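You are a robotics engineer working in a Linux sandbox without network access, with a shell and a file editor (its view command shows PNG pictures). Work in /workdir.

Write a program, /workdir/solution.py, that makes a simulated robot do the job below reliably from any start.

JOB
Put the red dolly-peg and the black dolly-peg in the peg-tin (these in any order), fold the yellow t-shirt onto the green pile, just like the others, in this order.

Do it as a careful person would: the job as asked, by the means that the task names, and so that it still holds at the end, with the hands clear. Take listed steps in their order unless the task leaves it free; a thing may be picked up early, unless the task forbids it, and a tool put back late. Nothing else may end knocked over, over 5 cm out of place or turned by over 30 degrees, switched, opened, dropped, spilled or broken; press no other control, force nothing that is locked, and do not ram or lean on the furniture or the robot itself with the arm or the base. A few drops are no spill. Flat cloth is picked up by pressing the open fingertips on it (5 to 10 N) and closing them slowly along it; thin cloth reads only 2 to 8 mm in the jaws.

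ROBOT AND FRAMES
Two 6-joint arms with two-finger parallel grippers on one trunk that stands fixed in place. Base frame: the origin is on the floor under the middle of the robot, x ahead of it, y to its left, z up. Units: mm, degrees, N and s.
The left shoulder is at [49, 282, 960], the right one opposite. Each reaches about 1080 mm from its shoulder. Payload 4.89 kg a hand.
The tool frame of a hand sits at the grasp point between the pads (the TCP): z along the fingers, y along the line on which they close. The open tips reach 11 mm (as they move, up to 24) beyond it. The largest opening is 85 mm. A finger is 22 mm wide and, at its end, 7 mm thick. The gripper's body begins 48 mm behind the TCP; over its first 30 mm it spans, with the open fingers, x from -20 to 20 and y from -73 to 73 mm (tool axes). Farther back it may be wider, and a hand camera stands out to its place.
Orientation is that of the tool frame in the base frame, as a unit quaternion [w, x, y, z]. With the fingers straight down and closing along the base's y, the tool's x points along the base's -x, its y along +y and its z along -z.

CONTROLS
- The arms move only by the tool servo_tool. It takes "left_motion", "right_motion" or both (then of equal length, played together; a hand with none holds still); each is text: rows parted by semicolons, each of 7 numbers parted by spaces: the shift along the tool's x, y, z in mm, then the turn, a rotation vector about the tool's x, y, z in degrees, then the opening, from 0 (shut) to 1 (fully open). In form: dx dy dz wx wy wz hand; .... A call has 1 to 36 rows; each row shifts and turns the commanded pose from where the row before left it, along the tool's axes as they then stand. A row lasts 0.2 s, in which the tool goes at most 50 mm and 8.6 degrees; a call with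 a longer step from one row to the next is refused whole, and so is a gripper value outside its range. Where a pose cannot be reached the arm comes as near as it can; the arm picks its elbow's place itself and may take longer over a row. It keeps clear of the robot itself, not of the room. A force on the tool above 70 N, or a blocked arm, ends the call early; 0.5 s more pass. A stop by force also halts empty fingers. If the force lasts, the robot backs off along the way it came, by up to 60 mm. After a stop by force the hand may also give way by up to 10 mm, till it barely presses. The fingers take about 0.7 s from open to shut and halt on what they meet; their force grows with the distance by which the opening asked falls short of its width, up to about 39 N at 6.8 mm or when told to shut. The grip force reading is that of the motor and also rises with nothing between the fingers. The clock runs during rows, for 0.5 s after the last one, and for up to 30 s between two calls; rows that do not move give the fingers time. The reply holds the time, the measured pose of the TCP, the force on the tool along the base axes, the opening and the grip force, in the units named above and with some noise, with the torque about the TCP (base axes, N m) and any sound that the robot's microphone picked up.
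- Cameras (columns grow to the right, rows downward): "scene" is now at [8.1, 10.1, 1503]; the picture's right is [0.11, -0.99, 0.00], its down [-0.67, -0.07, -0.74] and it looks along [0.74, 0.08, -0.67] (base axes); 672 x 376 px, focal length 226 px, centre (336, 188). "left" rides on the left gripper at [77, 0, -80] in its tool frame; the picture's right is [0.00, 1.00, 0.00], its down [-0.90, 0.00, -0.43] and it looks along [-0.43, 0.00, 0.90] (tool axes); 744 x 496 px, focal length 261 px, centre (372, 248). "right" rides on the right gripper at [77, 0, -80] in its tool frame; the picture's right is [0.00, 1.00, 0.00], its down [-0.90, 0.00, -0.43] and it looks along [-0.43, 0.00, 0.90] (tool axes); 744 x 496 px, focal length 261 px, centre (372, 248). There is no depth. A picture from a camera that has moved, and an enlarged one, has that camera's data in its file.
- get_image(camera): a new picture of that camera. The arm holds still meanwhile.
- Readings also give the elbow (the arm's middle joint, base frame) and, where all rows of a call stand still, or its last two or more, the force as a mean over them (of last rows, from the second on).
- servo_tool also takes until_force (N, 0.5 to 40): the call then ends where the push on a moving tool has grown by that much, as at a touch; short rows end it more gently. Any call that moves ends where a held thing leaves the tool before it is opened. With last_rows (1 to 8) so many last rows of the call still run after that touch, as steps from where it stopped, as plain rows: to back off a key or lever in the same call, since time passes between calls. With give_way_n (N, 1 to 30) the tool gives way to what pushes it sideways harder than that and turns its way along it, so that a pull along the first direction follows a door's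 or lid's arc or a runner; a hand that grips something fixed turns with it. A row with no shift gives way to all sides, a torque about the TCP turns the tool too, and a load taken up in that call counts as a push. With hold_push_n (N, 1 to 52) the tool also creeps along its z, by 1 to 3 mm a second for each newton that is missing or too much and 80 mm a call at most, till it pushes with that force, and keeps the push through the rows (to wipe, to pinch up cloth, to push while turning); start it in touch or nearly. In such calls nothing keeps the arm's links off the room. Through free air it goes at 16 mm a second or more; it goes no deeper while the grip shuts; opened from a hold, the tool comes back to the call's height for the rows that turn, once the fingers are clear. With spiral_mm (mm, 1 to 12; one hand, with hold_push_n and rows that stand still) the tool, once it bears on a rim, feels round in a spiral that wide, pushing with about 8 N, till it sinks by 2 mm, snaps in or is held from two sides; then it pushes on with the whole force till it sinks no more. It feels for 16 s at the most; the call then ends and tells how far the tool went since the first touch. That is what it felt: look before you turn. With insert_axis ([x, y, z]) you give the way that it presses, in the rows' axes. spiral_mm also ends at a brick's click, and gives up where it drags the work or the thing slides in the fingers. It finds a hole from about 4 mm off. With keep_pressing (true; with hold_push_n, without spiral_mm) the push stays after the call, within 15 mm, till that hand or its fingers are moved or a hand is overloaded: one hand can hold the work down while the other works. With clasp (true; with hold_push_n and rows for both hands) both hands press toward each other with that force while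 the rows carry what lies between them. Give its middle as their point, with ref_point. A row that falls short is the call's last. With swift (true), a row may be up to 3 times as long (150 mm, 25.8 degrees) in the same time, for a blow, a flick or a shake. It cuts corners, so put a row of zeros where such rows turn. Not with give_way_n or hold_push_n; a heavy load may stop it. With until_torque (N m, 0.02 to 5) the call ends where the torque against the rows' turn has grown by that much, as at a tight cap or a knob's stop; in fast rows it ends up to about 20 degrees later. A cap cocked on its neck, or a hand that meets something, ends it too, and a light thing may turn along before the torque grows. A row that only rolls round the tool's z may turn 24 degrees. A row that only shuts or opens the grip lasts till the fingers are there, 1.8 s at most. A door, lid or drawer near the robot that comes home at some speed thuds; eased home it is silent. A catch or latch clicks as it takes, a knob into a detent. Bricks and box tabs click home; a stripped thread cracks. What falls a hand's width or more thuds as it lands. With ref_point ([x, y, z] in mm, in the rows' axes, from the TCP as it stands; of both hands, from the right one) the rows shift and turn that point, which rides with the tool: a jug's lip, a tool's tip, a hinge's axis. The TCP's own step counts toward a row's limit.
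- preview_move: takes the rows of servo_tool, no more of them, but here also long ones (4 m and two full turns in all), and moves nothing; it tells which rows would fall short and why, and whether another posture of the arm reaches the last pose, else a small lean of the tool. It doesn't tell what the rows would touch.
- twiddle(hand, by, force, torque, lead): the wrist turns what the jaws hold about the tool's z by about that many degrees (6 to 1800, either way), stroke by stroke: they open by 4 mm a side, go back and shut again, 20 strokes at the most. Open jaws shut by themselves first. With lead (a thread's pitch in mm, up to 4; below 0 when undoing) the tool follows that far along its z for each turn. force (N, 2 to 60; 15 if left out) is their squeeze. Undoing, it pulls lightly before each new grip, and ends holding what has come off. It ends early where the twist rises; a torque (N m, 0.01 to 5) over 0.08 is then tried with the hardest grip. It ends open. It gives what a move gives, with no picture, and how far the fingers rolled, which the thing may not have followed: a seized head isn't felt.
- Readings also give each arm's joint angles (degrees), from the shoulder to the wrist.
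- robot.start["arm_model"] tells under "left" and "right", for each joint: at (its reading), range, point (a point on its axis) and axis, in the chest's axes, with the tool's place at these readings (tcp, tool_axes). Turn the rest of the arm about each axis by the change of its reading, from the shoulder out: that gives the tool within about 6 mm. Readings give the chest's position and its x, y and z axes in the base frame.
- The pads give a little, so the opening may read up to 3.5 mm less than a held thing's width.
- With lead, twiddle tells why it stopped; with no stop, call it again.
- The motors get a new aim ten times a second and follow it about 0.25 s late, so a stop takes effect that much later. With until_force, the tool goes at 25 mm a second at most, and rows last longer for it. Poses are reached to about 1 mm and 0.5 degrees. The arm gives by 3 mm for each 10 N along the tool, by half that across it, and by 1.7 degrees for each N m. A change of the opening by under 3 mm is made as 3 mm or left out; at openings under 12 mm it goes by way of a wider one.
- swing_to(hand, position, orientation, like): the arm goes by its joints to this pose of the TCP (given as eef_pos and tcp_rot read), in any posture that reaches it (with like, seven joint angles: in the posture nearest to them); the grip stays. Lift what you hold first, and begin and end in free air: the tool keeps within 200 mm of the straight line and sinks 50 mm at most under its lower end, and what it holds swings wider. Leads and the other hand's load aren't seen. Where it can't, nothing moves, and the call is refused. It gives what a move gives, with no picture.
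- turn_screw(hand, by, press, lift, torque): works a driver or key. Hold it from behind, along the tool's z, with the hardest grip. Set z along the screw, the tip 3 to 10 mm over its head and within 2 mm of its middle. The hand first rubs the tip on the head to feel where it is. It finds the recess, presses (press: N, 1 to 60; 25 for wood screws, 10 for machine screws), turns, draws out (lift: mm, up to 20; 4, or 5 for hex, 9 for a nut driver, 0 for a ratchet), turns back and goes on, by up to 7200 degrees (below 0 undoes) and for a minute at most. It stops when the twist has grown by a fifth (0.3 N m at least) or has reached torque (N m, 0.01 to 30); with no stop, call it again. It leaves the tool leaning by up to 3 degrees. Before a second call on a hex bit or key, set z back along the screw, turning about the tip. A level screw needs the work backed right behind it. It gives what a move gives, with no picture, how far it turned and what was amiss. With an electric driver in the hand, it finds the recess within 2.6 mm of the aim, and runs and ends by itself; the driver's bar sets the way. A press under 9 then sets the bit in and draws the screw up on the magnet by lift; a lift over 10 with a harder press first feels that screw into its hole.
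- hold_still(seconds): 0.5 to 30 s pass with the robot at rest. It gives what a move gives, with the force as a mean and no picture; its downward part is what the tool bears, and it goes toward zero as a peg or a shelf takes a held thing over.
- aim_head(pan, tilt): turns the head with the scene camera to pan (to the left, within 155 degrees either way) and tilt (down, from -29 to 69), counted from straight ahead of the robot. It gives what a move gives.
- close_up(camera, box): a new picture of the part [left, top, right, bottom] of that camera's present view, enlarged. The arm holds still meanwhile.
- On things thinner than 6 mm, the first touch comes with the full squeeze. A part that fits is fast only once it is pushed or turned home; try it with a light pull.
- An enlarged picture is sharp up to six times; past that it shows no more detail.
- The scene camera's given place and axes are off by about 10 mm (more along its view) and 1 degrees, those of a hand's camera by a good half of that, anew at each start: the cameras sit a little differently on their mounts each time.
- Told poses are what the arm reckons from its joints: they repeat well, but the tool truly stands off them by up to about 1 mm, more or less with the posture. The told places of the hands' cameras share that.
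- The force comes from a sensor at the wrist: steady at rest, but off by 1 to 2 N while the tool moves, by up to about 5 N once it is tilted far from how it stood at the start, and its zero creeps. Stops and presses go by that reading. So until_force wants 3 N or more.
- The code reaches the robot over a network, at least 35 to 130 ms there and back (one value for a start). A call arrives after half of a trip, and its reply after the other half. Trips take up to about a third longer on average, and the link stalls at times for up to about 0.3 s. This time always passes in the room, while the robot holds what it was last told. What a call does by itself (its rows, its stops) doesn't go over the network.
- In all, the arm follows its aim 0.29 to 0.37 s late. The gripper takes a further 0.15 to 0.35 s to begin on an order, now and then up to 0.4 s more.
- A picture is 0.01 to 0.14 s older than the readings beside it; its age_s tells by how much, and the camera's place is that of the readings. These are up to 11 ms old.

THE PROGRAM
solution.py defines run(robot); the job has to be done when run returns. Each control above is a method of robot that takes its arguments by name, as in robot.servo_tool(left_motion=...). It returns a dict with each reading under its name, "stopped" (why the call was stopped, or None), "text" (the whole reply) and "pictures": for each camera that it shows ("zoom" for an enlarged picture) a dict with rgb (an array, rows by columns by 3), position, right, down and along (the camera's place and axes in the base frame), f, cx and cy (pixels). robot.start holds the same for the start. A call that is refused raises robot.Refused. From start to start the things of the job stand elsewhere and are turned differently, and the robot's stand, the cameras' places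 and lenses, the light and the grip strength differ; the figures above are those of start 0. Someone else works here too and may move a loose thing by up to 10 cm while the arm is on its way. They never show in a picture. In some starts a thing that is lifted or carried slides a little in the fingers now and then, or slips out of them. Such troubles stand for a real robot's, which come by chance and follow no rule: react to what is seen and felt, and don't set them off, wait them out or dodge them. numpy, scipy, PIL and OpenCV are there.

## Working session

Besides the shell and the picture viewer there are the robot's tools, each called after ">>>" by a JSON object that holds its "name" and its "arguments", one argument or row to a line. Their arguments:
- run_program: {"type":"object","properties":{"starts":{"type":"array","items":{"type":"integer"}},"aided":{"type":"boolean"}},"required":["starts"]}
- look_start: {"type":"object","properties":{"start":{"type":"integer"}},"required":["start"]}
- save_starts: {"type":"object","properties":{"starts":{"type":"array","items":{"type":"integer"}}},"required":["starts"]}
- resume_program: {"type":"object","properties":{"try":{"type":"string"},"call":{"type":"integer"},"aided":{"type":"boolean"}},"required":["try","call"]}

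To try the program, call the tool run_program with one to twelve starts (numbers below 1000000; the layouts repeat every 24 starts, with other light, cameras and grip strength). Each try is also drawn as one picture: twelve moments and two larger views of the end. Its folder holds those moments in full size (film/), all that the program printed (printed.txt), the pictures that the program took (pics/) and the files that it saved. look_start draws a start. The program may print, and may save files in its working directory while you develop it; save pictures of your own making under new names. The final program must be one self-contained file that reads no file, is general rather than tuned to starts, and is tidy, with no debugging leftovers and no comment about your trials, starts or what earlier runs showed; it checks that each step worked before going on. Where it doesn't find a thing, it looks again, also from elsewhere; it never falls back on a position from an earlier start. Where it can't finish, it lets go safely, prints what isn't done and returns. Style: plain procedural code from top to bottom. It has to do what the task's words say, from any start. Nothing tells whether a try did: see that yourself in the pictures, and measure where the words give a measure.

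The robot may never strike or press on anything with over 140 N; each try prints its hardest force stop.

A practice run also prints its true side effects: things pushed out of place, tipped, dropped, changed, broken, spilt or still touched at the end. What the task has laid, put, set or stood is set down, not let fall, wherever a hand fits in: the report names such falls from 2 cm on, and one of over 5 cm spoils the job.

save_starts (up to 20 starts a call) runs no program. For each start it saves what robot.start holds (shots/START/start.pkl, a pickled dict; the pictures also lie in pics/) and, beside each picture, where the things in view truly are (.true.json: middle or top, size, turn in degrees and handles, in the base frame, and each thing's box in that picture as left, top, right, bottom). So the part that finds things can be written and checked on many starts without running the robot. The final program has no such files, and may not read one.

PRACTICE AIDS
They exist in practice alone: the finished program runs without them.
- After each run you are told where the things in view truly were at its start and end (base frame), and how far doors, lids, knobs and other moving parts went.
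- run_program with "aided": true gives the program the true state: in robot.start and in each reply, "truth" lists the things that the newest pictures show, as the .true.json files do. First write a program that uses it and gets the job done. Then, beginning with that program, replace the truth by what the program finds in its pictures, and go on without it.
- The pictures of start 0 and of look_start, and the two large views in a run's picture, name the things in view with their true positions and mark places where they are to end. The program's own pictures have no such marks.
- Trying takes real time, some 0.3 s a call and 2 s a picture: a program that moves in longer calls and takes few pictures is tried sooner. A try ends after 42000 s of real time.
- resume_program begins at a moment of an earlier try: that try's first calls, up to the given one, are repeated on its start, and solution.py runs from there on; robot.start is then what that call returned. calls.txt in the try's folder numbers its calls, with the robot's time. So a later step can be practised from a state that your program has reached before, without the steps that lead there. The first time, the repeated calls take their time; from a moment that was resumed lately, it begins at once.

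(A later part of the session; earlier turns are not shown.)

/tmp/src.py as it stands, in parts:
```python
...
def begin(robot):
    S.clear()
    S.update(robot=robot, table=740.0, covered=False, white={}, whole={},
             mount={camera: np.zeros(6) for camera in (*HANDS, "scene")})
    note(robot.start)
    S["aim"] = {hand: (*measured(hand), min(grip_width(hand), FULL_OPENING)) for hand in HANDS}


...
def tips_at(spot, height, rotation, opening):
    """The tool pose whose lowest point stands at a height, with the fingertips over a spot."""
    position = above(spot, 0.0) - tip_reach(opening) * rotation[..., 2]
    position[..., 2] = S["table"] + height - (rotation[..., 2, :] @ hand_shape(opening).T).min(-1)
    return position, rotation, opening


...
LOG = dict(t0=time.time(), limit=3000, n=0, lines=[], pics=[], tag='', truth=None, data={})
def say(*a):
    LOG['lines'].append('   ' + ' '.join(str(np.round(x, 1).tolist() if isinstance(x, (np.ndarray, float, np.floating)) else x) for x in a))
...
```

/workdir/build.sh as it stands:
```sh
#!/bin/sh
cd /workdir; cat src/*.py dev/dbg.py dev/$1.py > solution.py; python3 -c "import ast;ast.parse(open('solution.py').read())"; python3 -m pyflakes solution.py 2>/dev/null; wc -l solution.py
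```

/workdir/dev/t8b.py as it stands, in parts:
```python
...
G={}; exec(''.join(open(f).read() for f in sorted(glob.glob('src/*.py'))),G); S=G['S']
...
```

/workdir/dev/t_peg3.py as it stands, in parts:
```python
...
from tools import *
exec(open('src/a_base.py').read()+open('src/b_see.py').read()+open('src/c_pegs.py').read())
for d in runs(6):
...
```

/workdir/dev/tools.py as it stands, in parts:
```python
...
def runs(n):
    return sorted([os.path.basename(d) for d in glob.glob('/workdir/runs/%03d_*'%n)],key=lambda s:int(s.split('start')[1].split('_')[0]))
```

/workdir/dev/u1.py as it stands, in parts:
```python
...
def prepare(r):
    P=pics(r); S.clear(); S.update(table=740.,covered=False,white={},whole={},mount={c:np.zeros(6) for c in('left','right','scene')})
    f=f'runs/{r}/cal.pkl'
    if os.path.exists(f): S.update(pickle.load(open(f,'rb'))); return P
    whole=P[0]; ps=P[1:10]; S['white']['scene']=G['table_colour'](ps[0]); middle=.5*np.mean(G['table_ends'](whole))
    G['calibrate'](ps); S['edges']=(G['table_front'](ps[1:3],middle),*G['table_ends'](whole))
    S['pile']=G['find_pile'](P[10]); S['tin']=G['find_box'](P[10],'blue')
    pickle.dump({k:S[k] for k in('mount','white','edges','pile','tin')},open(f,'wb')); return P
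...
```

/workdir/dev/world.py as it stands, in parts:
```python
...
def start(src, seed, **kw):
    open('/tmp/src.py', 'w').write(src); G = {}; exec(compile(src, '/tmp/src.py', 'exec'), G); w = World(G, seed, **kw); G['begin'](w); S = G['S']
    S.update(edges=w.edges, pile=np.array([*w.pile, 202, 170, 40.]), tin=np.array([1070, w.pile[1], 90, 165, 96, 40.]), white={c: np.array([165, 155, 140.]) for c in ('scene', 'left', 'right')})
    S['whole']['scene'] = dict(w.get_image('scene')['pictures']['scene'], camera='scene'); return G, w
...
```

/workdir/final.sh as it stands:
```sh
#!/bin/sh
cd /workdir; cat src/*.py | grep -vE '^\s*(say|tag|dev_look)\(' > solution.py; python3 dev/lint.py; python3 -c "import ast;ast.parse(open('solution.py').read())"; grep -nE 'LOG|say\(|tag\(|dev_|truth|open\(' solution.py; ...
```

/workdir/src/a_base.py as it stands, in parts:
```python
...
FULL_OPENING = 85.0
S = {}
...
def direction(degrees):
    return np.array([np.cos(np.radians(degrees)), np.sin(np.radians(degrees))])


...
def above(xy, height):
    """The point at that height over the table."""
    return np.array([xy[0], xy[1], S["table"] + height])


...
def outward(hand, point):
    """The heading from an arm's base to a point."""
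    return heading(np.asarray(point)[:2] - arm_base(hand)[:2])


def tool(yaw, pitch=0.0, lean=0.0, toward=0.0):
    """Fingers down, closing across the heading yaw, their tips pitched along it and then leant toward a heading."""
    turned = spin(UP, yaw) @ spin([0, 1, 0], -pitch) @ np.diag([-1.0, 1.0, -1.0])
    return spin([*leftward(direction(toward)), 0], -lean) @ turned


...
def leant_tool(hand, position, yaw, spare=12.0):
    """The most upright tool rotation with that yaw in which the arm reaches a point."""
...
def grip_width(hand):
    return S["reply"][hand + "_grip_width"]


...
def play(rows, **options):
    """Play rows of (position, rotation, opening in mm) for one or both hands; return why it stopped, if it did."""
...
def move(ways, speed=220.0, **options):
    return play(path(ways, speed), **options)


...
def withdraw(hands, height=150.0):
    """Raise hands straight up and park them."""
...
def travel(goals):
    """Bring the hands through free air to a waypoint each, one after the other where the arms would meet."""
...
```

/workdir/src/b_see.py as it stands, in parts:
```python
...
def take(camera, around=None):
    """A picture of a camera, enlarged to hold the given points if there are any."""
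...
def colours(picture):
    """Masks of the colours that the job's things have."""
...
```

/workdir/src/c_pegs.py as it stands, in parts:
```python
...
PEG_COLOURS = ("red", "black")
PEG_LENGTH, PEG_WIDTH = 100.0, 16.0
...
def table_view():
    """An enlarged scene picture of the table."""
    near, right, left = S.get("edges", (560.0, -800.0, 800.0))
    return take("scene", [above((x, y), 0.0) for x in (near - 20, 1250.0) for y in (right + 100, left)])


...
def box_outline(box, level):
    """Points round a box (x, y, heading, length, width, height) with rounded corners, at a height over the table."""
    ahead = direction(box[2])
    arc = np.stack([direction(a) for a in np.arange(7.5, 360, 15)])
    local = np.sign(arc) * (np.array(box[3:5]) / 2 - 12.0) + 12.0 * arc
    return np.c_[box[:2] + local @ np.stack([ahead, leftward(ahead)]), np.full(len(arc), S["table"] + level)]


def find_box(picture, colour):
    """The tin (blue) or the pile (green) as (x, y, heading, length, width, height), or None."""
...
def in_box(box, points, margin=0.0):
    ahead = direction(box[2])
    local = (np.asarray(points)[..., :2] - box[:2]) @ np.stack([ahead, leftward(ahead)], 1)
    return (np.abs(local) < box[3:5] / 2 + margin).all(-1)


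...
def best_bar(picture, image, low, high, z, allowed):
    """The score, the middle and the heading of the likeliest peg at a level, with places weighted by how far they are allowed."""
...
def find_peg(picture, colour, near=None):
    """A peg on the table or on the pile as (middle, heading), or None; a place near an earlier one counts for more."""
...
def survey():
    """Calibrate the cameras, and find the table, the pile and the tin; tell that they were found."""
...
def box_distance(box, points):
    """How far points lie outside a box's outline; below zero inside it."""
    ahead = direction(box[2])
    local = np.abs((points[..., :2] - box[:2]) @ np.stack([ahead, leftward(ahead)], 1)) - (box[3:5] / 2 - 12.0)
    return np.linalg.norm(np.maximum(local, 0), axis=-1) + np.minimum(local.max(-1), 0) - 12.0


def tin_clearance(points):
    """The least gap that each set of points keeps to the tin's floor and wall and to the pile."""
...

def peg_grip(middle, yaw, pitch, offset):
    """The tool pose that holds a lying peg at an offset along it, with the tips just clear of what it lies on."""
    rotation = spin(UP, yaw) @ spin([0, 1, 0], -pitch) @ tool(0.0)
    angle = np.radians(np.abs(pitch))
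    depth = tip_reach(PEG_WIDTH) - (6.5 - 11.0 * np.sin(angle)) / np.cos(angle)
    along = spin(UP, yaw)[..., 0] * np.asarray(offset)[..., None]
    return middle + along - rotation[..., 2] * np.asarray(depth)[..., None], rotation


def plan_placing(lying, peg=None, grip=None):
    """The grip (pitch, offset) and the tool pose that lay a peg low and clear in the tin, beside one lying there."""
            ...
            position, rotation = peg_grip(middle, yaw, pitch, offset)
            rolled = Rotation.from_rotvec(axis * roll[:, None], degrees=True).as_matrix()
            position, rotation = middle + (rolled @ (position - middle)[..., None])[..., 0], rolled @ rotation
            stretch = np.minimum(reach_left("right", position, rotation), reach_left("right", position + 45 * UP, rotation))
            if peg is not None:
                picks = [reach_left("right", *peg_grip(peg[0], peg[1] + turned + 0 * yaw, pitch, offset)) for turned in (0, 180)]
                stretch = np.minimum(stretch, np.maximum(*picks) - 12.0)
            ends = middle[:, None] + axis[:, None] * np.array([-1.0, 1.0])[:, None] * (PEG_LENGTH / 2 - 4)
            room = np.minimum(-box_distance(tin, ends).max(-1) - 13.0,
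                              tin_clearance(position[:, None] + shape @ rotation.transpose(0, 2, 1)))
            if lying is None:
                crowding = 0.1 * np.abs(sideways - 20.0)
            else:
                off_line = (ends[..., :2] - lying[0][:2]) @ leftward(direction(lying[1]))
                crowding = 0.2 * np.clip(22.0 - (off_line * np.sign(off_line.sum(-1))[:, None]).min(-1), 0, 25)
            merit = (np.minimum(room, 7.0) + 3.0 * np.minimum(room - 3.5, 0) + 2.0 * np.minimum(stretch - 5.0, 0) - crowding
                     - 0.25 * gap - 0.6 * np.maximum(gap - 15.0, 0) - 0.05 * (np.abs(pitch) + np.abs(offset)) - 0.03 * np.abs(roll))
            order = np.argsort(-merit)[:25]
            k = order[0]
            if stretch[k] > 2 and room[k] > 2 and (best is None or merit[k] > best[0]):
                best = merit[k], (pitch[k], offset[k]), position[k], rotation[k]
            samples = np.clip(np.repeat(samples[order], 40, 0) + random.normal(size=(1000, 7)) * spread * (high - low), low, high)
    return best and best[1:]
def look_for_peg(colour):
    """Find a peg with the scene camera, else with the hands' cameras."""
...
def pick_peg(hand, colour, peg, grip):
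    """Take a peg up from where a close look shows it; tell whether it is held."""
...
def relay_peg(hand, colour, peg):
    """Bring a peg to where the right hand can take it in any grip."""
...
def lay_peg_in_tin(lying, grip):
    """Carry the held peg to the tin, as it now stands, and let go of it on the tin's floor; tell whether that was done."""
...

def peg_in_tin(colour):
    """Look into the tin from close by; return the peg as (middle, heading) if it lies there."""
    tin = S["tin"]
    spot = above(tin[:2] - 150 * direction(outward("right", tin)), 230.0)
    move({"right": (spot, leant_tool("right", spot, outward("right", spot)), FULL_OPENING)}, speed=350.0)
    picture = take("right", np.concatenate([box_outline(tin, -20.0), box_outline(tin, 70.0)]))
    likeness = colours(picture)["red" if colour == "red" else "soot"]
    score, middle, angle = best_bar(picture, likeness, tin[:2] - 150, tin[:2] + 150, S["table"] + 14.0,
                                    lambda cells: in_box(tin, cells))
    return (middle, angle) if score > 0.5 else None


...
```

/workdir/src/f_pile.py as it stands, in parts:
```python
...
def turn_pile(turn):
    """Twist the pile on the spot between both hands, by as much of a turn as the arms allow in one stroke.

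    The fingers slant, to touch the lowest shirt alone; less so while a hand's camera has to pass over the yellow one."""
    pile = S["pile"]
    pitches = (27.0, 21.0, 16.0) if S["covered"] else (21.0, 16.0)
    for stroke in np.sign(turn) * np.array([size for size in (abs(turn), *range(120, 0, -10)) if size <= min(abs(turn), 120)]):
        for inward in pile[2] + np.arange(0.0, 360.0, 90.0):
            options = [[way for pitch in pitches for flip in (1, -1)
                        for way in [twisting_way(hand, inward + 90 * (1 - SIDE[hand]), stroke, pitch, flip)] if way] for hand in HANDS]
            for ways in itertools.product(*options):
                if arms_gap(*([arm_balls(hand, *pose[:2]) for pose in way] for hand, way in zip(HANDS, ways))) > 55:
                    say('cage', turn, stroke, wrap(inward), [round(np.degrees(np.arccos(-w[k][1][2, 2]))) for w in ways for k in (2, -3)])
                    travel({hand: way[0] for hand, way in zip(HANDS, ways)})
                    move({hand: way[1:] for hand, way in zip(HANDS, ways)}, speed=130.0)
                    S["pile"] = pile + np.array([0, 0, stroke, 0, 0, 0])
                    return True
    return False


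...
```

```bash
cd /workdir && python3 - <<'E'
def edit(p,*pairs):
    s=open(p).read()
    for a,b in pairs:
        assert s.count(a)==1,a
        s=s.replace(a,b)
    open(p,'w').write(s)
edit('src/f_pile.py',
('''in one stroke.

    The fingers slant, to touch the lowest shirt alone; less so while a hand's camera has to pass over the yellow one."""''','''in one stroke.

    The fingers slant, to touch the lowest shirt alone."""'''),
('''    pitches = (27.0, 21.0, 16.0) if S["covered"] else (21.0, 16.0)\n''',''),
('for pitch in pitches for flip','for pitch in (21.0, 16.0) for flip'))
s=open('src/c_pegs.py').read()
edit('src/c_pegs.py',
('''def peg_grip(middle''','''def peg_clearance(peg, points):
    """The least gap that each set of points keeps to a lying peg."""
    offsets, axis = points - peg[0], np.array([*direction(peg[1]), 0.0])
    along = np.clip(offsets @ axis, -PEG_LENGTH / 2, PEG_LENGTH / 2)
    return np.linalg.norm(offsets - along[..., None] * axis, axis=-1).min(-1) - PEG_WIDTH / 2


def peg_grip(middle'''),
('''            room = np.minimum(-box_distance(tin, ends).max(-1) - 13.0,
                              tin_clearance(position[:, None] + shape @ rotation.transpose(0, 2, 1)))
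''','''            gripper = position[:, None] + shape @ rotation.transpose(0, 2, 1)
            room = np.minimum(-box_distance(tin, ends).max(-1) - 13.0, tin_clearance(gripper))
'''),
('''            else:
                off_line''','''            else:
                room = np.minimum(room, peg_clearance(lying, gripper) + 5.0)
                off_line'''),
(s[s.index('def peg_in_tin'):],'''def look_into_tin(wanted):
    """Look into the tin from close by; return those of the wanted pegs that lie there, as (middle, heading) by colour."""
    tin = S["tin"]
    spot = above(tin[:2] - 150 * direction(outward("right", tin)), 230.0)
    move({"right": (spot, leant_tool("right", spot, outward("right", spot)), FULL_OPENING)}, speed=350.0)
    picture = take("right", np.concatenate([box_outline(tin, -20.0), box_outline(tin, 70.0)]))
    bars = {colour: best_bar(picture, colours(picture)["red" if colour == "red" else "soot"], tin[:2] - 150, tin[:2] + 150,
                             S["table"] + 14.0, lambda cells: in_box(tin, cells)) for colour in wanted}
    return {colour: bar[1:] for colour, bar in bars.items() if bar[0] > 0.5}


def wipe_fingers():
    """If a peg's slot is wedged on a finger of the right hand, so that it cannot shut, strip the peg off on the table."""
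    for pitch in (22.0, -22.0, 30.0, -30.0):
        play({"right": [(None, None, 0.0)] * 3})
        say('wipe', pitch, grip_width("right"))
        if grip_width("right") < 2.0:
            return
        way = [tips_at((740.0, S["pile"][1] + 300.0 + np.sign(pitch) * along), height, tool(90.0, pitch), FULL_OPENING)
               for along, height in ((-40, 110.0), (-40, 4.0), (40, 4.0), (40, 110.0))]
        travel({"right": way[0]})
        move({"right": way[1:]}, speed=110.0)


def put_pegs_in_tin(done):
    """Put both pegs in the tin, and keep a list of the colours of those that are there."""
    order, lying = list(PEG_COLOURS), None
    for _ in range(10):
        waiting = [colour for colour in order if colour not in done]
        if not waiting:
            break
        colour, placed = waiting[0], list(done)
        seen = find_box(table_view(), "blue")
        S["tin"] = S["tin"] if seen is None else seen
        peg = look_for_peg(colour)
        if peg is not None:
            plan = plan_placing(lying, peg=peg)
            if plan is None:
                relay_peg("left" if peg[0][1] > 0 else "right", colour, peg)
                continue
            if pick_peg("right", colour, peg, plan[0]) and lay_peg_in_tin(lying, plan[0]):
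                placed.append(colour)
        order.reverse()
        if peg is not None and colour not in placed:
            withdraw(["right"])
            continue
        inside = look_into_tin(done + [colour])
        unseen = [other for other in placed if other not in inside]
        if unseen:
            wipe_fingers()
        withdraw(["right"])
        done[:] = list(inside) + [other for other in unseen if find_peg(table_view(), other) is None]
        lying = next(iter(inside.values()), None)
        say('tin', list(inside), unseen, done)
'''))
E
sed -n '/^def path/,/^def parked/p' src/a_base.py; sed -n '/^def set_opening/,/^def /p;/^def travel/,/^def /p' src/a_base.py; cat runs/022_start147/pics/000_scene.json
cat > dev/u17.py <<'E'
from u1 import *
# are both pegs seen in the last look into the tin, and how does the second placing plan change?
def f(r):
    P=prepare(r); Z=[p for p in P if p['kind']=='zoom' and p['camera']=='right']; S['white'].setdefault('right',G['table_colour'](P[3])); tin=S['tin']
    bar=lambda p,c:G['best_bar'](p,G['colours'](p)['red' if c=='red' else 'soot'],tin[:2]-150,tin[:2]+150,754.,lambda x:G['in_box'](tin,x))
    last=[round(bar(Z[-1],c)[0],2) for c in('red','black')]; first=max((bar(Z[0],c) for c in('red','black')),key=lambda b:b[0]); out=[]
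    for on in (0,1):
        keep=G['peg_clearance']
        if not on: G['peg_clearance']=lambda a,b:99.
        pl=G['plan_placing'](first[1:],peg=(np.array([720.,-20,748]),20.)); G['peg_clearance']=keep
        if pl is None: out.append('none'); continue
        (pi,off),pos,rot=pl; p0,r0=G['peg_grip'](np.zeros(3),0.,pi,off); mid=pos-rot@r0.T@p0; pts=pos+G['hand_shape'](28.)@rot.T
        out.append('drop %2.0f peg %3.0f tin %2.0f'%(mid[2]-752,keep(first[1:],pts),G['tin_clearance'](pts[None])[0]))
    return '%s %d %s %s'%(r,len(Z),last,out)
with mp.get_context('fork').Pool(2) as p:
    for x in p.map(f,runs(22)+runs(20),1): print(x)
E
./final.sh; timeout 200 python3 dev/u17.py
```

```text
def path(ways, speed, before=None):
    """Rows that take hands in step through waypoints (position, rotation, opening); None keeps what is there."""
    rows = {hand: list(before[hand]) if before else [] for hand in ways}
    stations = {}
    for hand, way in ways.items():
        stations[hand] = [rows[hand][-1] if before else S["aim"][hand]]
        for point in way if isinstance(way, list) else [way]:
            last = stations[hand][-1]
            stations[hand].append(tuple(old if new is None else np.asarray(new, float) for old, new in zip(last, point)))
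    legs = max(len(way) for way in stations.values()) - 1
    lengths = np.full(legs, 0.05)
    for hand, way in stations.items():
        way += [way[-1]] * (legs + 1 - len(way))
        for k in range(legs):
            turn = 4 * Rotation.from_matrix(way[k][1].T @ blend(hand, way[k], way[k + 1], 0.25)[1]).magnitude()
            lengths[k] = max(lengths[k], np.linalg.norm(way[k + 1][0] - way[k][0]) / (0.2 * speed),
                             np.degrees(turn) / (16.0 if speed > 240 else 8.2))
    marks = np.concatenate([[0.0], np.cumsum(lengths)])
    paces = np.ones(int(np.ceil(marks[-1])) + (marks[-1] > 2))
    if len(paces) > 2:
        paces[[0, -1]] = 0.5
    for mark in np.cumsum(paces) / paces.sum() * marks[-1]:
        k = min(np.searchsorted(marks, mark) - 1, legs - 1)
        for hand, way in stations.items():
            rows[hand].append(blend(hand, way[k], way[k + 1], (mark - marks[k]) / lengths[k]))
    return rows


def move(ways, speed=220.0, **options):
    return play(path(ways, speed), **options)


def set_opening(openings):
    """Open or shut fingers where the hands stand."""
    return play({hand: [(*S["aim"][hand][:2], opening)] for hand, opening in openings.items()})


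def parked(hand):
def set_opening(openings):
    """Open or shut fingers where the hands stand."""
    return play({hand: [(*S["aim"][hand][:2], opening)] for hand, opening in openings.items()})


def parked(hand):
def travel(goals):
    """Bring the hands through free air to a waypoint each, one after the other where the arms would meet."""
    stay = dict.fromkeys(HANDS, (None, None, None))
    for attempt in range(3):
        lifted = {}
        for hand in HANDS:
            rise = max(S["table"] + 170.0 - place(hand)[2], 0.0)
            lifted[hand] = (place(hand) + [*-0.3 * rise * direction(outward(hand, place(hand))), rise], None, None)
        orders = [[goals]] + [[{hand: goals[hand]}, goals] for hand in HANDS]
        orders += [[{hand: parked(hand)}, {hand: parked(hand), OTHER[hand]: goals[OTHER[hand]]}, goals] for hand in HANDS]
        best = -np.inf, None
        for order in orders[3 * (attempt > 0):]:
            rows = path({hand: [lifted[hand]] + [{**stay, **step}[hand] for step in order] for hand in HANDS}, 400.0)
            gap = arms_gap(*([arm_balls(hand, *row[:2]) for row in rows[hand][min(2, len(rows[hand]) - 1):]] for hand in HANDS))
            best = max(best, (gap, rows), key=lambda pair: pair[0])
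            if gap > 16:
                break
        if not play(best[1]):
            return
    raise GiveUp("an arm is held up")


def tip_reach(opening):
{"position": [9.0, 14.8, 1505.7], "right": [0.153, -0.9882, 0.0], "down": [-0.6424, -0.0994, -0.7599], "along": [0.751, 0.1162, -0.65], "f": 299.9, "cx": 336.0, "cy": 188.0, "age_s": 0.04}unused globals []
1838 solution.py
0
bfa7b24b24ff3d102cd8a7dcb9cbfd2b  solution.py
022_start145 2 [np.float32(0.92), np.float32(0.92)] ['drop 19 peg  12 tin  6', 'drop 19 peg  12 tin  6']
022_start147 2 [np.float32(0.1), np.float32(0.99)] ['drop 14 peg  -5 tin  7', 'drop 15 peg   2 tin  7']
022_start152 2 [np.float32(0.98), np.float32(0.96)] ['drop  1 peg  -7 tin  8', 'drop 14 peg   2 tin  7']
022_start154 2 [np.float32(0.94), np.float32(0.98)] ['drop  5 peg  -2 tin  8', 'drop  3 peg   1 tin  8']
022_start155 2 [np.float32(0.98), np.float32(0.96)] ['drop  1 peg  -5 tin  8', 'drop  8 peg   2 tin  9']
022_start159 2 [np.float32(0.99), np.float32(0.99)] ['drop 12 peg   3 tin  7', 'drop 14 peg   4 tin  7']
022_start162 2 [np.float32(0.96), np.float32(0.99)] ['drop 13 peg   4 tin  7', 'drop 13 peg   4 tin  7']
022_start164 2 [np.float32(0.97), np.float32(0.99)] ['drop 14 peg   3 tin  6', 'drop 14 peg   3 tin  7']
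022_start166 2 [np.float32(0.98), np.float32(0.98)] ['drop 16 peg   7 tin  5', 'drop 16 peg   7 tin  5']
022_start175 2 [np.float32(0.95), np.float32(0.97)] ['drop 15 peg   6 tin  6', 'drop 15 peg   6 tin  6']
022_start182 2 [np.float32(0.98), np.float32(0.93)] ['drop  7 peg  -1 tin  7', 'drop 12 peg   2 tin  9']
022_start187 2 [np.float32(0.98), np.float32(0.98)] ['drop 12 peg  -1 tin  7', 'drop 14 peg   4 tin  7']
020_start144 2 [np.float32(0.83), np.float32(0.99)] ['drop 13 peg   3 tin  7', 'drop 12 peg   2 tin  7']
020_start146 2 [np.float32(0.97), np.float32(0.97)] ['drop 16 peg   3 tin  8', 'drop 17 peg   7 tin  6']
020_start148 2 [np.float32(0.98), np.float32(0.97)] ['drop  3 peg  -3 tin  9', 'drop 12 peg   2 tin  7']
020_start150 2 [np.float32(0.97), np.float32(0.8)] ['drop 11 peg  -2 tin  6', 'drop 15 peg   4 tin  8']
020_start151 2 [np.float32(0.95), np.float32(0.98)] ['drop 16 peg   5 tin  6', 'drop 17 peg   7 tin  7']
020_start153 2 [np.float32(0.92), np.float32(0.38)] ['drop  8 peg  -4 tin  7', 'drop 12 peg   3 tin  7']
020_start156 2 [np.float32(0.93), np.float32(0.95)] ['drop 20 peg  16 tin  6', 'drop 20 peg  16 tin  6']
020_start157 2 [np.float32(0.85), np.float32(0.87)] ['drop  5 peg  -5 tin  8', 'drop 14 peg   3 tin  7']
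020_start158 2 [np.float32(0.98), np.float32(0.98)] ['drop  5 peg  -4 tin  7', 'drop 13 peg   2 tin  7']
020_start160 2 [np.float32(0.95), np.float32(0.99)] ['drop 12 peg   6 tin  7', 'drop 12 peg   6 tin  7']
020_start163 1 [np.float32(0.94), np.float32(0.09)] ['drop 16 peg   8 tin  7', 'drop 14 peg   6 tin  7']
020_start165 2 [np.float32(0.99), np.float32(0.96)] ['drop 11 peg  -0 tin  7', 'drop 14 peg   3 tin  8']
```

```bash
cd /workdir && sed -i 's/        play({"right": \[(None, None, 0.0)\] \* 3})/        set_opening({"right": 0.0})/' src/c_pegs.py && grep -n -A6 "^def wipe_fingers" src/c_pegs.py && ./final.sh && (python3 dev/t31.py > v/t31_new.txt 2>&1 &) ; sleep 4; cat > dev/e17.py <<'E'
def main(robot):
    global peg_clearance
    LOG['limit'] = 3000
    if np.linalg.norm(np.subtract(robot.start['pictures']['scene']['position'], [9.0, 14.8, 1505.7])) < 0.3:
        print('prevention off'); peg_clearance = lambda a, b: 99.0
    begin(robot); survey(); done = []
    put_pegs_in_tin(done); say('pegs', done); print(done)
    wipe_fingers()
logged_run = run
def run(robot):
    logged_run(robot)
    print('\n'.join(l for l in LOG['lines'] if l.split()[:1] in (['wipe'], ['tin'])))
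    raise SystemError('end of a peg experiment; this is not the program for the job')
E
./build.sh e17
```

```text
371:def wipe_fingers():
372-    """If a peg's slot is wedged on a finger of the right hand, so that it cannot shut, strip the peg off on the table."""
373-    for pitch in (22.0, -22.0, 30.0, -30.0):
374-        set_opening({"right": 0.0})
375-        say('wipe', pitch, grip_width("right"))
376-        if grip_width("right") < 2.0:
377-            return
unused globals []
1838 solution.py
0
a32b460c547ddc369b0fa97bd785d533  solution.py
1933 solution.py
```

>>> {"name": "run_program", "arguments": {
  "starts": [147,152,155,157,158,148,154,182,187,150,145,165],
  "aided": true
}}

```text
start 147: the program crashed; ended at 112 s after 69 calls; force stops 0; side effects: none; picture: runs/023_start147/film.png
truly, at the start (base frame, mm): red dolly-peg middle [721.0, 126.0, 748.0], turned -114.0 degrees; black dolly-peg middle [830.0, 236.0, 748.0], turned 10.0 degrees; yellow harvest t-shirt middle [795.0, 479.0, 766.0], its own corners (two of the hem, then the upper outer ends) [[812.0, 472.0, 741.0], [778.0, 529.0, 741.0], [756.0, 565.0, 745.0], [861.0, 406.0, 741.0]], the middle of its top edge [793.0, 594.0, 741.0], 24% lying open; folded harvest t-shirt middle [778.0, -295.0, 771.0], turned -95.0 degrees; folded harvest t-shirt middle [776.0, -296.0, 750.0], turned -98.0 degrees
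truly, at the end (base frame, mm): red dolly-peg middle [1082.0, -299.0, 752.0], turned -117.0 degrees; peg tin top [1072.0, -287.0, 744.0], turned -92.0 degrees; black dolly-peg middle [1077.0, -271.0, 753.0], turned 62.0 degrees; yellow harvest t-shirt middle [795.0, 479.0, 766.0], its own corners (two of the hem, then the upper outer ends) [[812.0, 472.0, 741.0], [778.0, 529.0, 741.0], [756.0, 565.0, 745.0], [861.0, 406.0, 741.0]], the middle of its top edge [793.0, 594.0, 741.0], 24% lying open
prevention off
['red', 'black']
real 357
   tin ['red'] [] ['red']
   tin ['red', 'black'] [] ['red', 'black']
   wipe 22.0 0.0
Traceback (most recent call last):
  File "solution.py", line 1933, in run
    raise SystemError('end of a peg experiment; this is not the program for the job')
SystemError: end of a peg experiment; this is not the program for the job

start 152: the program crashed; ended at 90 s after 59 calls; force stops 0; side effects: none; picture: runs/023_start152/film.png
truly, at the start (base frame, mm): red dolly-peg middle [761.0, 11.0, 748.0], turned -7.0 degrees; peg tin top [1021.0, -360.0, 744.0], turned -118.0 degrees; black dolly-peg middle [756.0, -79.0, 748.0], turned -66.0 degrees; yellow harvest t-shirt middle [780.0, 279.0, 766.0], its own corners (two of the hem, then the upper outer ends) [[799.0, 274.0, 741.0], [758.0, 327.0, 741.0], [732.0, 360.0, 745.0], [854.0, 213.0, 741.0]], the middle of its top edge [766.0, 393.0, 741.0], 24% lying open; folded harvest t-shirt middle [777.0, -416.0, 771.0], turned -87.0 degrees; folded harvest t-shirt middle [776.0, -412.0, 750.0], turned -90.0 degrees; peg-tin middle [1021.0, -360.0, 760.0], turned -118.0 degrees
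truly, at the end (base frame, mm): red dolly-peg middle [1038.0, -356.0, 752.0], turned -137.0 degrees; peg tin top [1021.0, -360.0, 744.0], turned -118.0 degrees; black dolly-peg middle [1029.0, -342.0, 752.0], turned -137.0 degrees; yellow harvest t-shirt middle [780.0, 279.0, 766.0], its own corners (two of the hem, then the upper outer ends) [[799.0, 274.0, 741.0], [758.0, 327.0, 741.0], [732.0, 360.0, 745.0], [854.0, 213.0, 741.0]], the middle of its top edge [766.0, 393.0, 741.0], 24% lying open
['red', 'black']
real 308
   tin ['red'] [] ['red']
   tin ['red', 'black'] [] ['red', 'black']
   wipe 22.0 0.0
Traceback (most recent call last):
  File "solution.py", line 1933, in run
    raise SystemError('end of a peg experiment; this is not the program for the job')
SystemError: end of a peg experiment; this is not the program for the job

start 155: the program crashed; ended at 105 s after 68 calls; force stops 0; side effects: none; picture: runs/023_start155/film.png
truly, at the start (base frame, mm): red dolly-peg middle [716.0, 57.0, 748.0], turned 123.0 degrees; peg tin top [1030.0, -445.0, 744.0], turned -123.0 degrees; black dolly-peg middle [650.0, -22.0, 748.0], turned 82.0 degrees; yellow harvest t-shirt middle [851.0, 279.0, 766.0], its own corners (two of the hem, then the upper outer ends) [[866.0, 268.0, 741.0], [849.0, 333.0, 741.0], [838.0, 373.0, 745.0], [893.0, 190.0, 741.0]], the middle of its top edge [882.0, 390.0, 741.0], 24% lying open; folded harvest t-shirt middle [761.0, -395.0, 771.0], turned -88.0 degrees
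truly, at the end (base frame, mm): red dolly-peg middle [1034.0, -465.0, 752.0], turned 36.0 degrees; peg tin top [1030.0, -445.0, 744.0], turned -123.0 degrees; black dolly-peg middle [1031.0, -425.0, 752.0], turned -149.0 degrees; yellow harvest t-shirt middle [851.0, 279.0, 766.0], its own corners (two of the hem, then the upper outer ends) [[866.0, 268.0, 741.0], [849.0, 333.0, 741.0], [838.0, 373.0, 745.0], [893.0, 190.0, 741.0]], the middle of its top edge [882.0, 390.0, 741.0], 24% lying open
['red', 'black']
real 355
   tin ['red'] [] ['red']
   tin ['red', 'black'] [] ['red', 'black']
   wipe 22.0 0.0
Traceback (most recent call last):
  File "solution.py", line 1933, in run
    raise SystemError('end of a peg experiment; this is not the program for the job')
SystemError: end of a peg experiment; this is not the program for the job

start 157: the program crashed; ended at 80 s after 59 calls; force stops 0; side effects: none; picture: runs/023_start157/film.png
truly, at the start (base frame, mm): red dolly-peg middle [662.0, -170.0, 748.0], turned -148.0 degrees; peg tin top [1038.0, -514.0, 744.0], turned -127.0 degrees; black dolly-peg middle [728.0, -332.0, 748.0], turned 177.0 degrees; yellow harvest t-shirt middle [834.0, 125.0, 766.0], its own corners (two of the hem, then the upper outer ends) [[848.0, 112.0, 741.0], [840.0, 178.0, 741.0], [834.0, 220.0, 745.0], [866.0, 31.0, 741.0]], the middle of its top edge [880.0, 231.0, 741.0], 24% lying open; folded harvest t-shirt middle [785.0, -525.0, 771.0], turned -67.0 degrees; folded harvest t-shirt middle [782.0, -523.0, 750.0], turned -70.0 degrees
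truly, at the end (base frame, mm): red dolly-peg middle [1034.0, -534.0, 752.0], turned -147.0 degrees; peg tin top [1038.0, -514.0, 744.0], turned -127.0 degrees; black dolly-peg middle [1040.0, -507.0, 752.0], turned -146.0 degrees; yellow harvest t-shirt middle [834.0, 125.0, 766.0], its own corners (two of the hem, then the upper outer ends) [[848.0, 112.0, 741.0], [840.0, 178.0, 741.0], [834.0, 220.0, 745.0], [866.0, 31.0, 741.0]], the middle of its top edge [880.0, 231.0, 741.0], 24% lying open; folded harvest t-shirt middle [785.0, -525.0, 771.0], turned -67.0 degrees
['red', 'black']
real 270
   tin ['red'] [] ['red']
   tin ['red', 'black'] [] ['red', 'black']
   wipe 22.0 0.0
Traceback (most recent call last):
  File "solution.py", line 1933, in run
    raise SystemError('end of a peg experiment; this is not the program for the job')
SystemError: end of a peg experiment; this is not the program for the job

start 158: the program crashed; ended at 91 s after 59 calls; force stops 0; side effects: none; picture: runs/023_start158/film.png
truly, at the start (base frame, mm): red dolly-peg middle [680.0, -19.0, 748.0], turned 44.0 degrees; peg tin top [1071.0, -335.0, 744.0], turned -117.0 degrees; black dolly-peg middle [874.0, 99.0, 748.0], turned 173.0 degrees; yellow harvest t-shirt middle [846.0, 325.0, 766.0], its own corners (two of the hem, then the upper outer ends) [[865.0, 322.0, 741.0], [818.0, 370.0, 741.0], [789.0, 400.0, 745.0], [927.0, 269.0, 741.0]], the middle of its top edge [819.0, 436.0, 741.0], 24% lying open; folded harvest t-shirt middle [810.0, -376.0, 771.0], turned -81.0 degrees
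truly, at the end (base frame, mm): red dolly-peg middle [1072.0, -357.0, 752.0], turned -142.0 degrees; peg tin top [1071.0, -335.0, 744.0], turned -117.0 degrees; black dolly-peg middle [1077.0, -332.0, 752.0], turned -141.0 degrees; yellow harvest t-shirt middle [846.0, 325.0, 766.0], its own corners (two of the hem, then the upper outer ends) [[865.0, 322.0, 741.0], [818.0, 370.0, 741.0], [789.0, 400.0, 745.0], [927.0, 269.0, 741.0]], the middle of its top edge [819.0, 436.0, 741.0], 24% lying open
['red', 'black']
real 295
   tin ['red'] [] ['red']
   tin ['red', 'black'] [] ['red', 'black']
   wipe 22.0 0.0
Traceback (most recent call last):
  File "solution.py", line 1933, in run
    raise SystemError('end of a peg experiment; this is not the program for the job')
SystemError: end of a peg experiment; this is not the program for the job

start 148: the program crashed; ended at 81 s after 59 calls; force stops 0; side effects: none; picture: runs/023_start148/film.png
truly, at the start (base frame, mm): red dolly-peg middle [839.0, 117.0, 748.0], turned 92.0 degrees; peg tin top [1008.0, -269.0, 744.0], turned -89.0 degrees; black dolly-peg middle [794.0, -55.0, 748.0], turned -159.0 degrees; yellow harvest t-shirt middle [794.0, 374.0, 766.0], its own corners (two of the hem, then the upper outer ends) [[811.0, 366.0, 741.0], [782.0, 426.0, 741.0], [763.0, 464.0, 745.0], [854.0, 296.0, 741.0]], the middle of its top edge [802.0, 489.0, 741.0], 24% lying open; folded harvest t-shirt middle [795.0, -330.0, 771.0], turned -91.0 degrees; folded harvest t-shirt middle [793.0, -329.0, 750.0], turned -94.0 degrees
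truly, at the end (base frame, mm): red dolly-peg middle [1022.0, -277.0, 752.0], turned 73.0 degrees; peg tin top [1008.0, -269.0, 744.0], turned -89.0 degrees; black dolly-peg middle [1004.0, -257.0, 752.0], turned -117.0 degrees; yellow harvest t-shirt middle [794.0, 374.0, 766.0], its own corners (two of the hem, then the upper outer ends) [[811.0, 366.0, 741.0], [782.0, 426.0, 741.0], [763.0, 464.0, 745.0], [854.0, 296.0, 741.0]], the middle of its top edge [802.0, 489.0, 741.0], 24% lying open
['red', 'black']
real 272
   tin ['red'] [] ['red']
   tin ['red', 'black'] [] ['red', 'black']
   wipe 22.0 0.0
Traceback (most recent call last):
  File "solution.py", line 1933, in run
    raise SystemError('end of a peg experiment; this is not the program for the job')
SystemError: end of a peg experiment; this is not the program for the job

start 154: the program crashed; ended at 91 s after 59 calls; force stops 0; side effects: none; picture: runs/023_start154/film.png
truly, at the start (base frame, mm): red dolly-peg middle [708.0, 195.0, 748.0], turned 50.0 degrees; peg tin top [1075.0, -369.0, 744.0], turned -120.0 degrees; black dolly-peg middle [697.0, -20.0, 748.0], turned 132.0 degrees; yellow harvest t-shirt middle [888.0, 307.0, 766.0], its own corners (two of the hem, then the upper outer ends) [[905.0, 300.0, 741.0], [874.0, 359.0, 741.0], [853.0, 396.0, 745.0], [951.0, 231.0, 741.0]], the middle of its top edge [892.0, 422.0, 741.0], 24% lying open; folded harvest t-shirt middle [784.0, -365.0, 771.0], turned -120.0 degrees; folded harvest t-shirt middle [782.0, -357.0, 750.0], turned -122.0 degrees
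truly, at the end (base frame, mm): red dolly-peg middle [1072.0, -389.0, 752.0], turned 36.0 degrees; peg tin top [1075.0, -369.0, 744.0], turned -120.0 degrees; black dolly-peg middle [1089.0, -352.0, 752.0], turned 39.0 degrees; yellow harvest t-shirt middle [888.0, 307.0, 766.0], its own corners (two of the hem, then the upper outer ends) [[905.0, 300.0, 741.0], [874.0, 359.0, 741.0], [853.0, 396.0, 745.0], [951.0, 231.0, 741.0]], the middle of its top edge [892.0, 422.0, 741.0], 24% lying open
['red', 'black']
real 293
   tin ['red'] [] ['red']
   tin ['red', 'black'] [] ['red', 'black']
   wipe 22.0 0.0
Traceback (most recent call last):
  File "solution.py", line 1933, in run
    raise SystemError('end of a peg experiment; this is not the program for the job')
SystemError: end of a peg experiment; this is not the program for the job

start 182: the program crashed; ended at 85 s after 59 calls; force stops 0; side effects: none; picture: runs/023_start182/film.png
truly, at the start (base frame, mm): red dolly-peg middle [680.0, -19.0, 748.0], turned 44.0 degrees; peg tin top [1071.0, -335.0, 744.0], turned -117.0 degrees; black dolly-peg middle [874.0, 99.0, 748.0], turned 173.0 degrees; yellow harvest t-shirt middle [846.0, 325.0, 766.0], its own corners (two of the hem, then the upper outer ends) [[865.0, 322.0, 741.0], [818.0, 370.0, 741.0], [789.0, 400.0, 745.0], [927.0, 269.0, 741.0]], the middle of its top edge [819.0, 436.0, 741.0], 24% lying open; folded harvest t-shirt middle [810.0, -376.0, 771.0], turned -81.0 degrees; folded harvest t-shirt middle [810.0, -367.0, 750.0], turned -84.0 degrees
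truly, at the end (base frame, mm): red dolly-peg middle [1073.0, -344.0, 752.0], turned 38.0 degrees; peg tin top [1071.0, -335.0, 744.0], turned -117.0 degrees; black dolly-peg middle [1072.0, -326.0, 752.0], turned -144.0 degrees; yellow harvest t-shirt middle [846.0, 325.0, 766.0], its own corners (two of the hem, then the upper outer ends) [[865.0, 322.0, 741.0], [818.0, 370.0, 741.0], [789.0, 400.0, 745.0], [927.0, 269.0, 741.0]], the middle of its top edge [819.0, 436.0, 741.0], 24% lying open
['red', 'black']
real 282
   tin ['red'] [] ['red']
   tin ['red', 'black'] [] ['red', 'black']
   wipe 22.0 0.0
Traceback (most recent call last):
  File "solution.py", line 1933, in run
    raise SystemError('end of a peg experiment; this is not the program for the job')
SystemError: end of a peg experiment; this is not the program for the job

start 187: the program crashed; ended at 112 s after 72 calls; force stops 0; side effects: none; picture: runs/023_start187/film.png
truly, at the start (base frame, mm): red dolly-peg middle [722.0, 255.0, 748.0], turned -25.0 degrees; peg tin top [1030.0, -147.0, 744.0], turned -74.0 degrees; black dolly-peg middle [681.0, 389.0, 748.0], turned 162.0 degrees; yellow harvest t-shirt middle [817.0, 544.0, 766.0], its own corners (two of the hem, then the upper outer ends) [[835.0, 537.0, 741.0], [801.0, 595.0, 741.0], [780.0, 631.0, 745.0], [883.0, 470.0, 741.0]], the middle of its top edge [818.0, 659.0, 741.0], 24% lying open
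truly, at the end (base frame, mm): red dolly-peg middle [1038.0, -131.0, 752.0], turned 86.0 degrees; peg tin top [1030.0, -147.0, 744.0], turned -74.0 degrees; black dolly-peg middle [1022.0, -132.0, 752.0], turned 82.0 degrees; yellow harvest t-shirt middle [817.0, 544.0, 766.0], its own corners (two of the hem, then the upper outer ends) [[835.0, 537.0, 741.0], [801.0, 595.0, 741.0], [780.0, 631.0, 745.0], [883.0, 470.0, 741.0]], the middle of its top edge [818.0, 659.0, 741.0], 24% lying open
['red', 'black']
real 376
   tin ['red'] [] ['red']
   tin ['red', 'black'] [] ['red', 'black']
   wipe 22.0 0.0
Traceback (most recent call last):
  File "solution.py", line 1933, in run
    raise SystemError('end of a peg experiment; this is not the program for the job')
SystemError: end of a peg experiment; this is not the program for the job

start 150: the program crashed; ended at 95 s after 59 calls; force stops 0; side effects: none; picture: runs/023_start150/film.png
truly, at the start (base frame, mm): red dolly-peg middle [767.0, 31.0, 748.0], turned -103.0 degrees; peg tin top [1082.0, -405.0, 744.0], turned -57.0 degrees; black dolly-peg middle [764.0, -114.0, 748.0], turned 95.0 degrees; yellow harvest t-shirt middle [833.0, 268.0, 766.0], its own corners (two of the hem, then the upper outer ends) [[848.0, 258.0, 741.0], [828.0, 322.0, 741.0], [815.0, 362.0, 745.0], [881.0, 182.0, 741.0]], the middle of its top edge [858.0, 381.0, 741.0], 23% lying open; folded harvest t-shirt middle [799.0, -431.0, 771.0], turned -114.0 degrees; folded harvest t-shirt middle [797.0, -422.0, 750.0], turned -117.0 degrees
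truly, at the end (base frame, mm): red dolly-peg middle [1068.0, -384.0, 752.0], turned 158.0 degrees; peg tin top [1082.0, -405.0, 744.0], turned -57.0 degrees; black dolly-peg middle [1089.0, -419.0, 752.0], turned 156.0 degrees; yellow harvest t-shirt middle [833.0, 268.0, 766.0], its own corners (two of the hem, then the upper outer ends) [[848.0, 258.0, 741.0], [828.0, 322.0, 741.0], [815.0, 362.0, 745.0], [881.0, 182.0, 741.0]], the middle of its top edge [858.0, 381.0, 741.0], 23% lying open
['red', 'black']
real 299
   tin ['red'] [] ['red']
   tin ['red', 'black'] [] ['red', 'black']
   wipe 22.0 0.0
Traceback (most recent call last):
  File "solution.py", line 1933, in run
    raise SystemError('end of a peg experiment; this is not the program for the job')
SystemError: end of a peg experiment; this is not the program for the job

start 145: the program crashed; ended at 83 s after 59 calls; force stops 0; side effects: none; picture: runs/023_start145/film.png
truly, at the start (base frame, mm): red dolly-peg middle [721.0, 1.0, 748.0], turned 8.0 degrees; peg tin top [1100.0, -368.0, 744.0], turned -96.0 degrees; black dolly-peg middle [698.0, -199.0, 748.0], turned -150.0 degrees; yellow harvest t-shirt middle [828.0, 282.0, 766.0], its own corners (two of the hem, then the upper outer ends) [[847.0, 281.0, 741.0], [797.0, 325.0, 741.0], [765.0, 353.0, 745.0], [913.0, 232.0, 741.0]], the middle of its top edge [792.0, 391.0, 741.0], 24% lying open; folded harvest t-shirt middle [785.0, -456.0, 771.0], turned -75.0 degrees; folded harvest t-shirt middle [784.0, -447.0, 750.0], turned -77.0 degrees
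truly, at the end (base frame, mm): red dolly-peg middle [1109.0, -375.0, 752.0], turned 54.0 degrees; peg tin top [1100.0, -368.0, 744.0], turned -96.0 degrees; black dolly-peg middle [1103.0, -346.0, 752.0], turned 53.0 degrees; yellow harvest t-shirt middle [828.0, 282.0, 766.0], its own corners (two of the hem, then the upper outer ends) [[847.0, 281.0, 741.0], [797.0, 325.0, 741.0], [765.0, 353.0, 745.0], [913.0, 232.0, 741.0]], the middle of its top edge [792.0, 391.0, 741.0], 24% lying open
['red', 'black']
real 271
   tin ['red'] [] ['red']
   tin ['red', 'black'] [] ['red', 'black']
   wipe 22.0 0.0
Traceback (most recent call last):
  File "solution.py", line 1933, in run
    raise SystemError('end of a peg experiment; this is not the program for the job')
SystemError: end of a peg experiment; this is not the program for the job

start 165: the program crashed; ended at 86 s after 59 calls; force stops 0; side effects: none; picture: runs/023_start165/film.png
truly, at the start (base frame, mm): red dolly-peg middle [671.0, -21.0, 748.0], turned 178.0 degrees; peg tin top [1082.0, -327.0, 744.0], turned -115.0 degrees; black dolly-peg middle [741.0, 199.0, 748.0], turned -155.0 degrees; yellow harvest t-shirt middle [817.0, 314.0, 766.0], its own corners (two of the hem, then the upper outer ends) [[835.0, 306.0, 741.0], [801.0, 364.0, 741.0], [779.0, 400.0, 745.0], [884.0, 241.0, 741.0]], the middle of its top edge [817.0, 429.0, 741.0], 24% lying open; folded harvest t-shirt middle [790.0, -252.0, 771.0], turned -65.0 degrees; folded harvest t-shirt middle [786.0, -252.0, 750.0], turned -68.0 degrees
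truly, at the end (base frame, mm): red dolly-peg middle [1092.0, -343.0, 752.0], turned 56.0 degrees; peg tin top [1082.0, -327.0, 744.0], turned -115.0 degrees; black dolly-peg middle [1078.0, -325.0, 752.0], turned -126.0 degrees; yellow harvest t-shirt middle [817.0, 314.0, 766.0], its own corners (two of the hem, then the upper outer ends) [[835.0, 306.0, 741.0], [801.0, 364.0, 741.0], [779.0, 400.0, 745.0], [884.0, 241.0, 741.0]], the middle of its top edge [817.0, 429.0, 741.0], 24% lying open
['red', 'black']
real 290
   tin ['red'] [] ['red']
   tin ['red', 'black'] [] ['red', 'black']
   wipe 22.0 0.0
Traceback (most recent call last):
  File "solution.py", line 1933, in run
    raise SystemError('end of a peg experiment; this is not the program for the job')
SystemError: end of a peg experiment; this is not the program for the job
```

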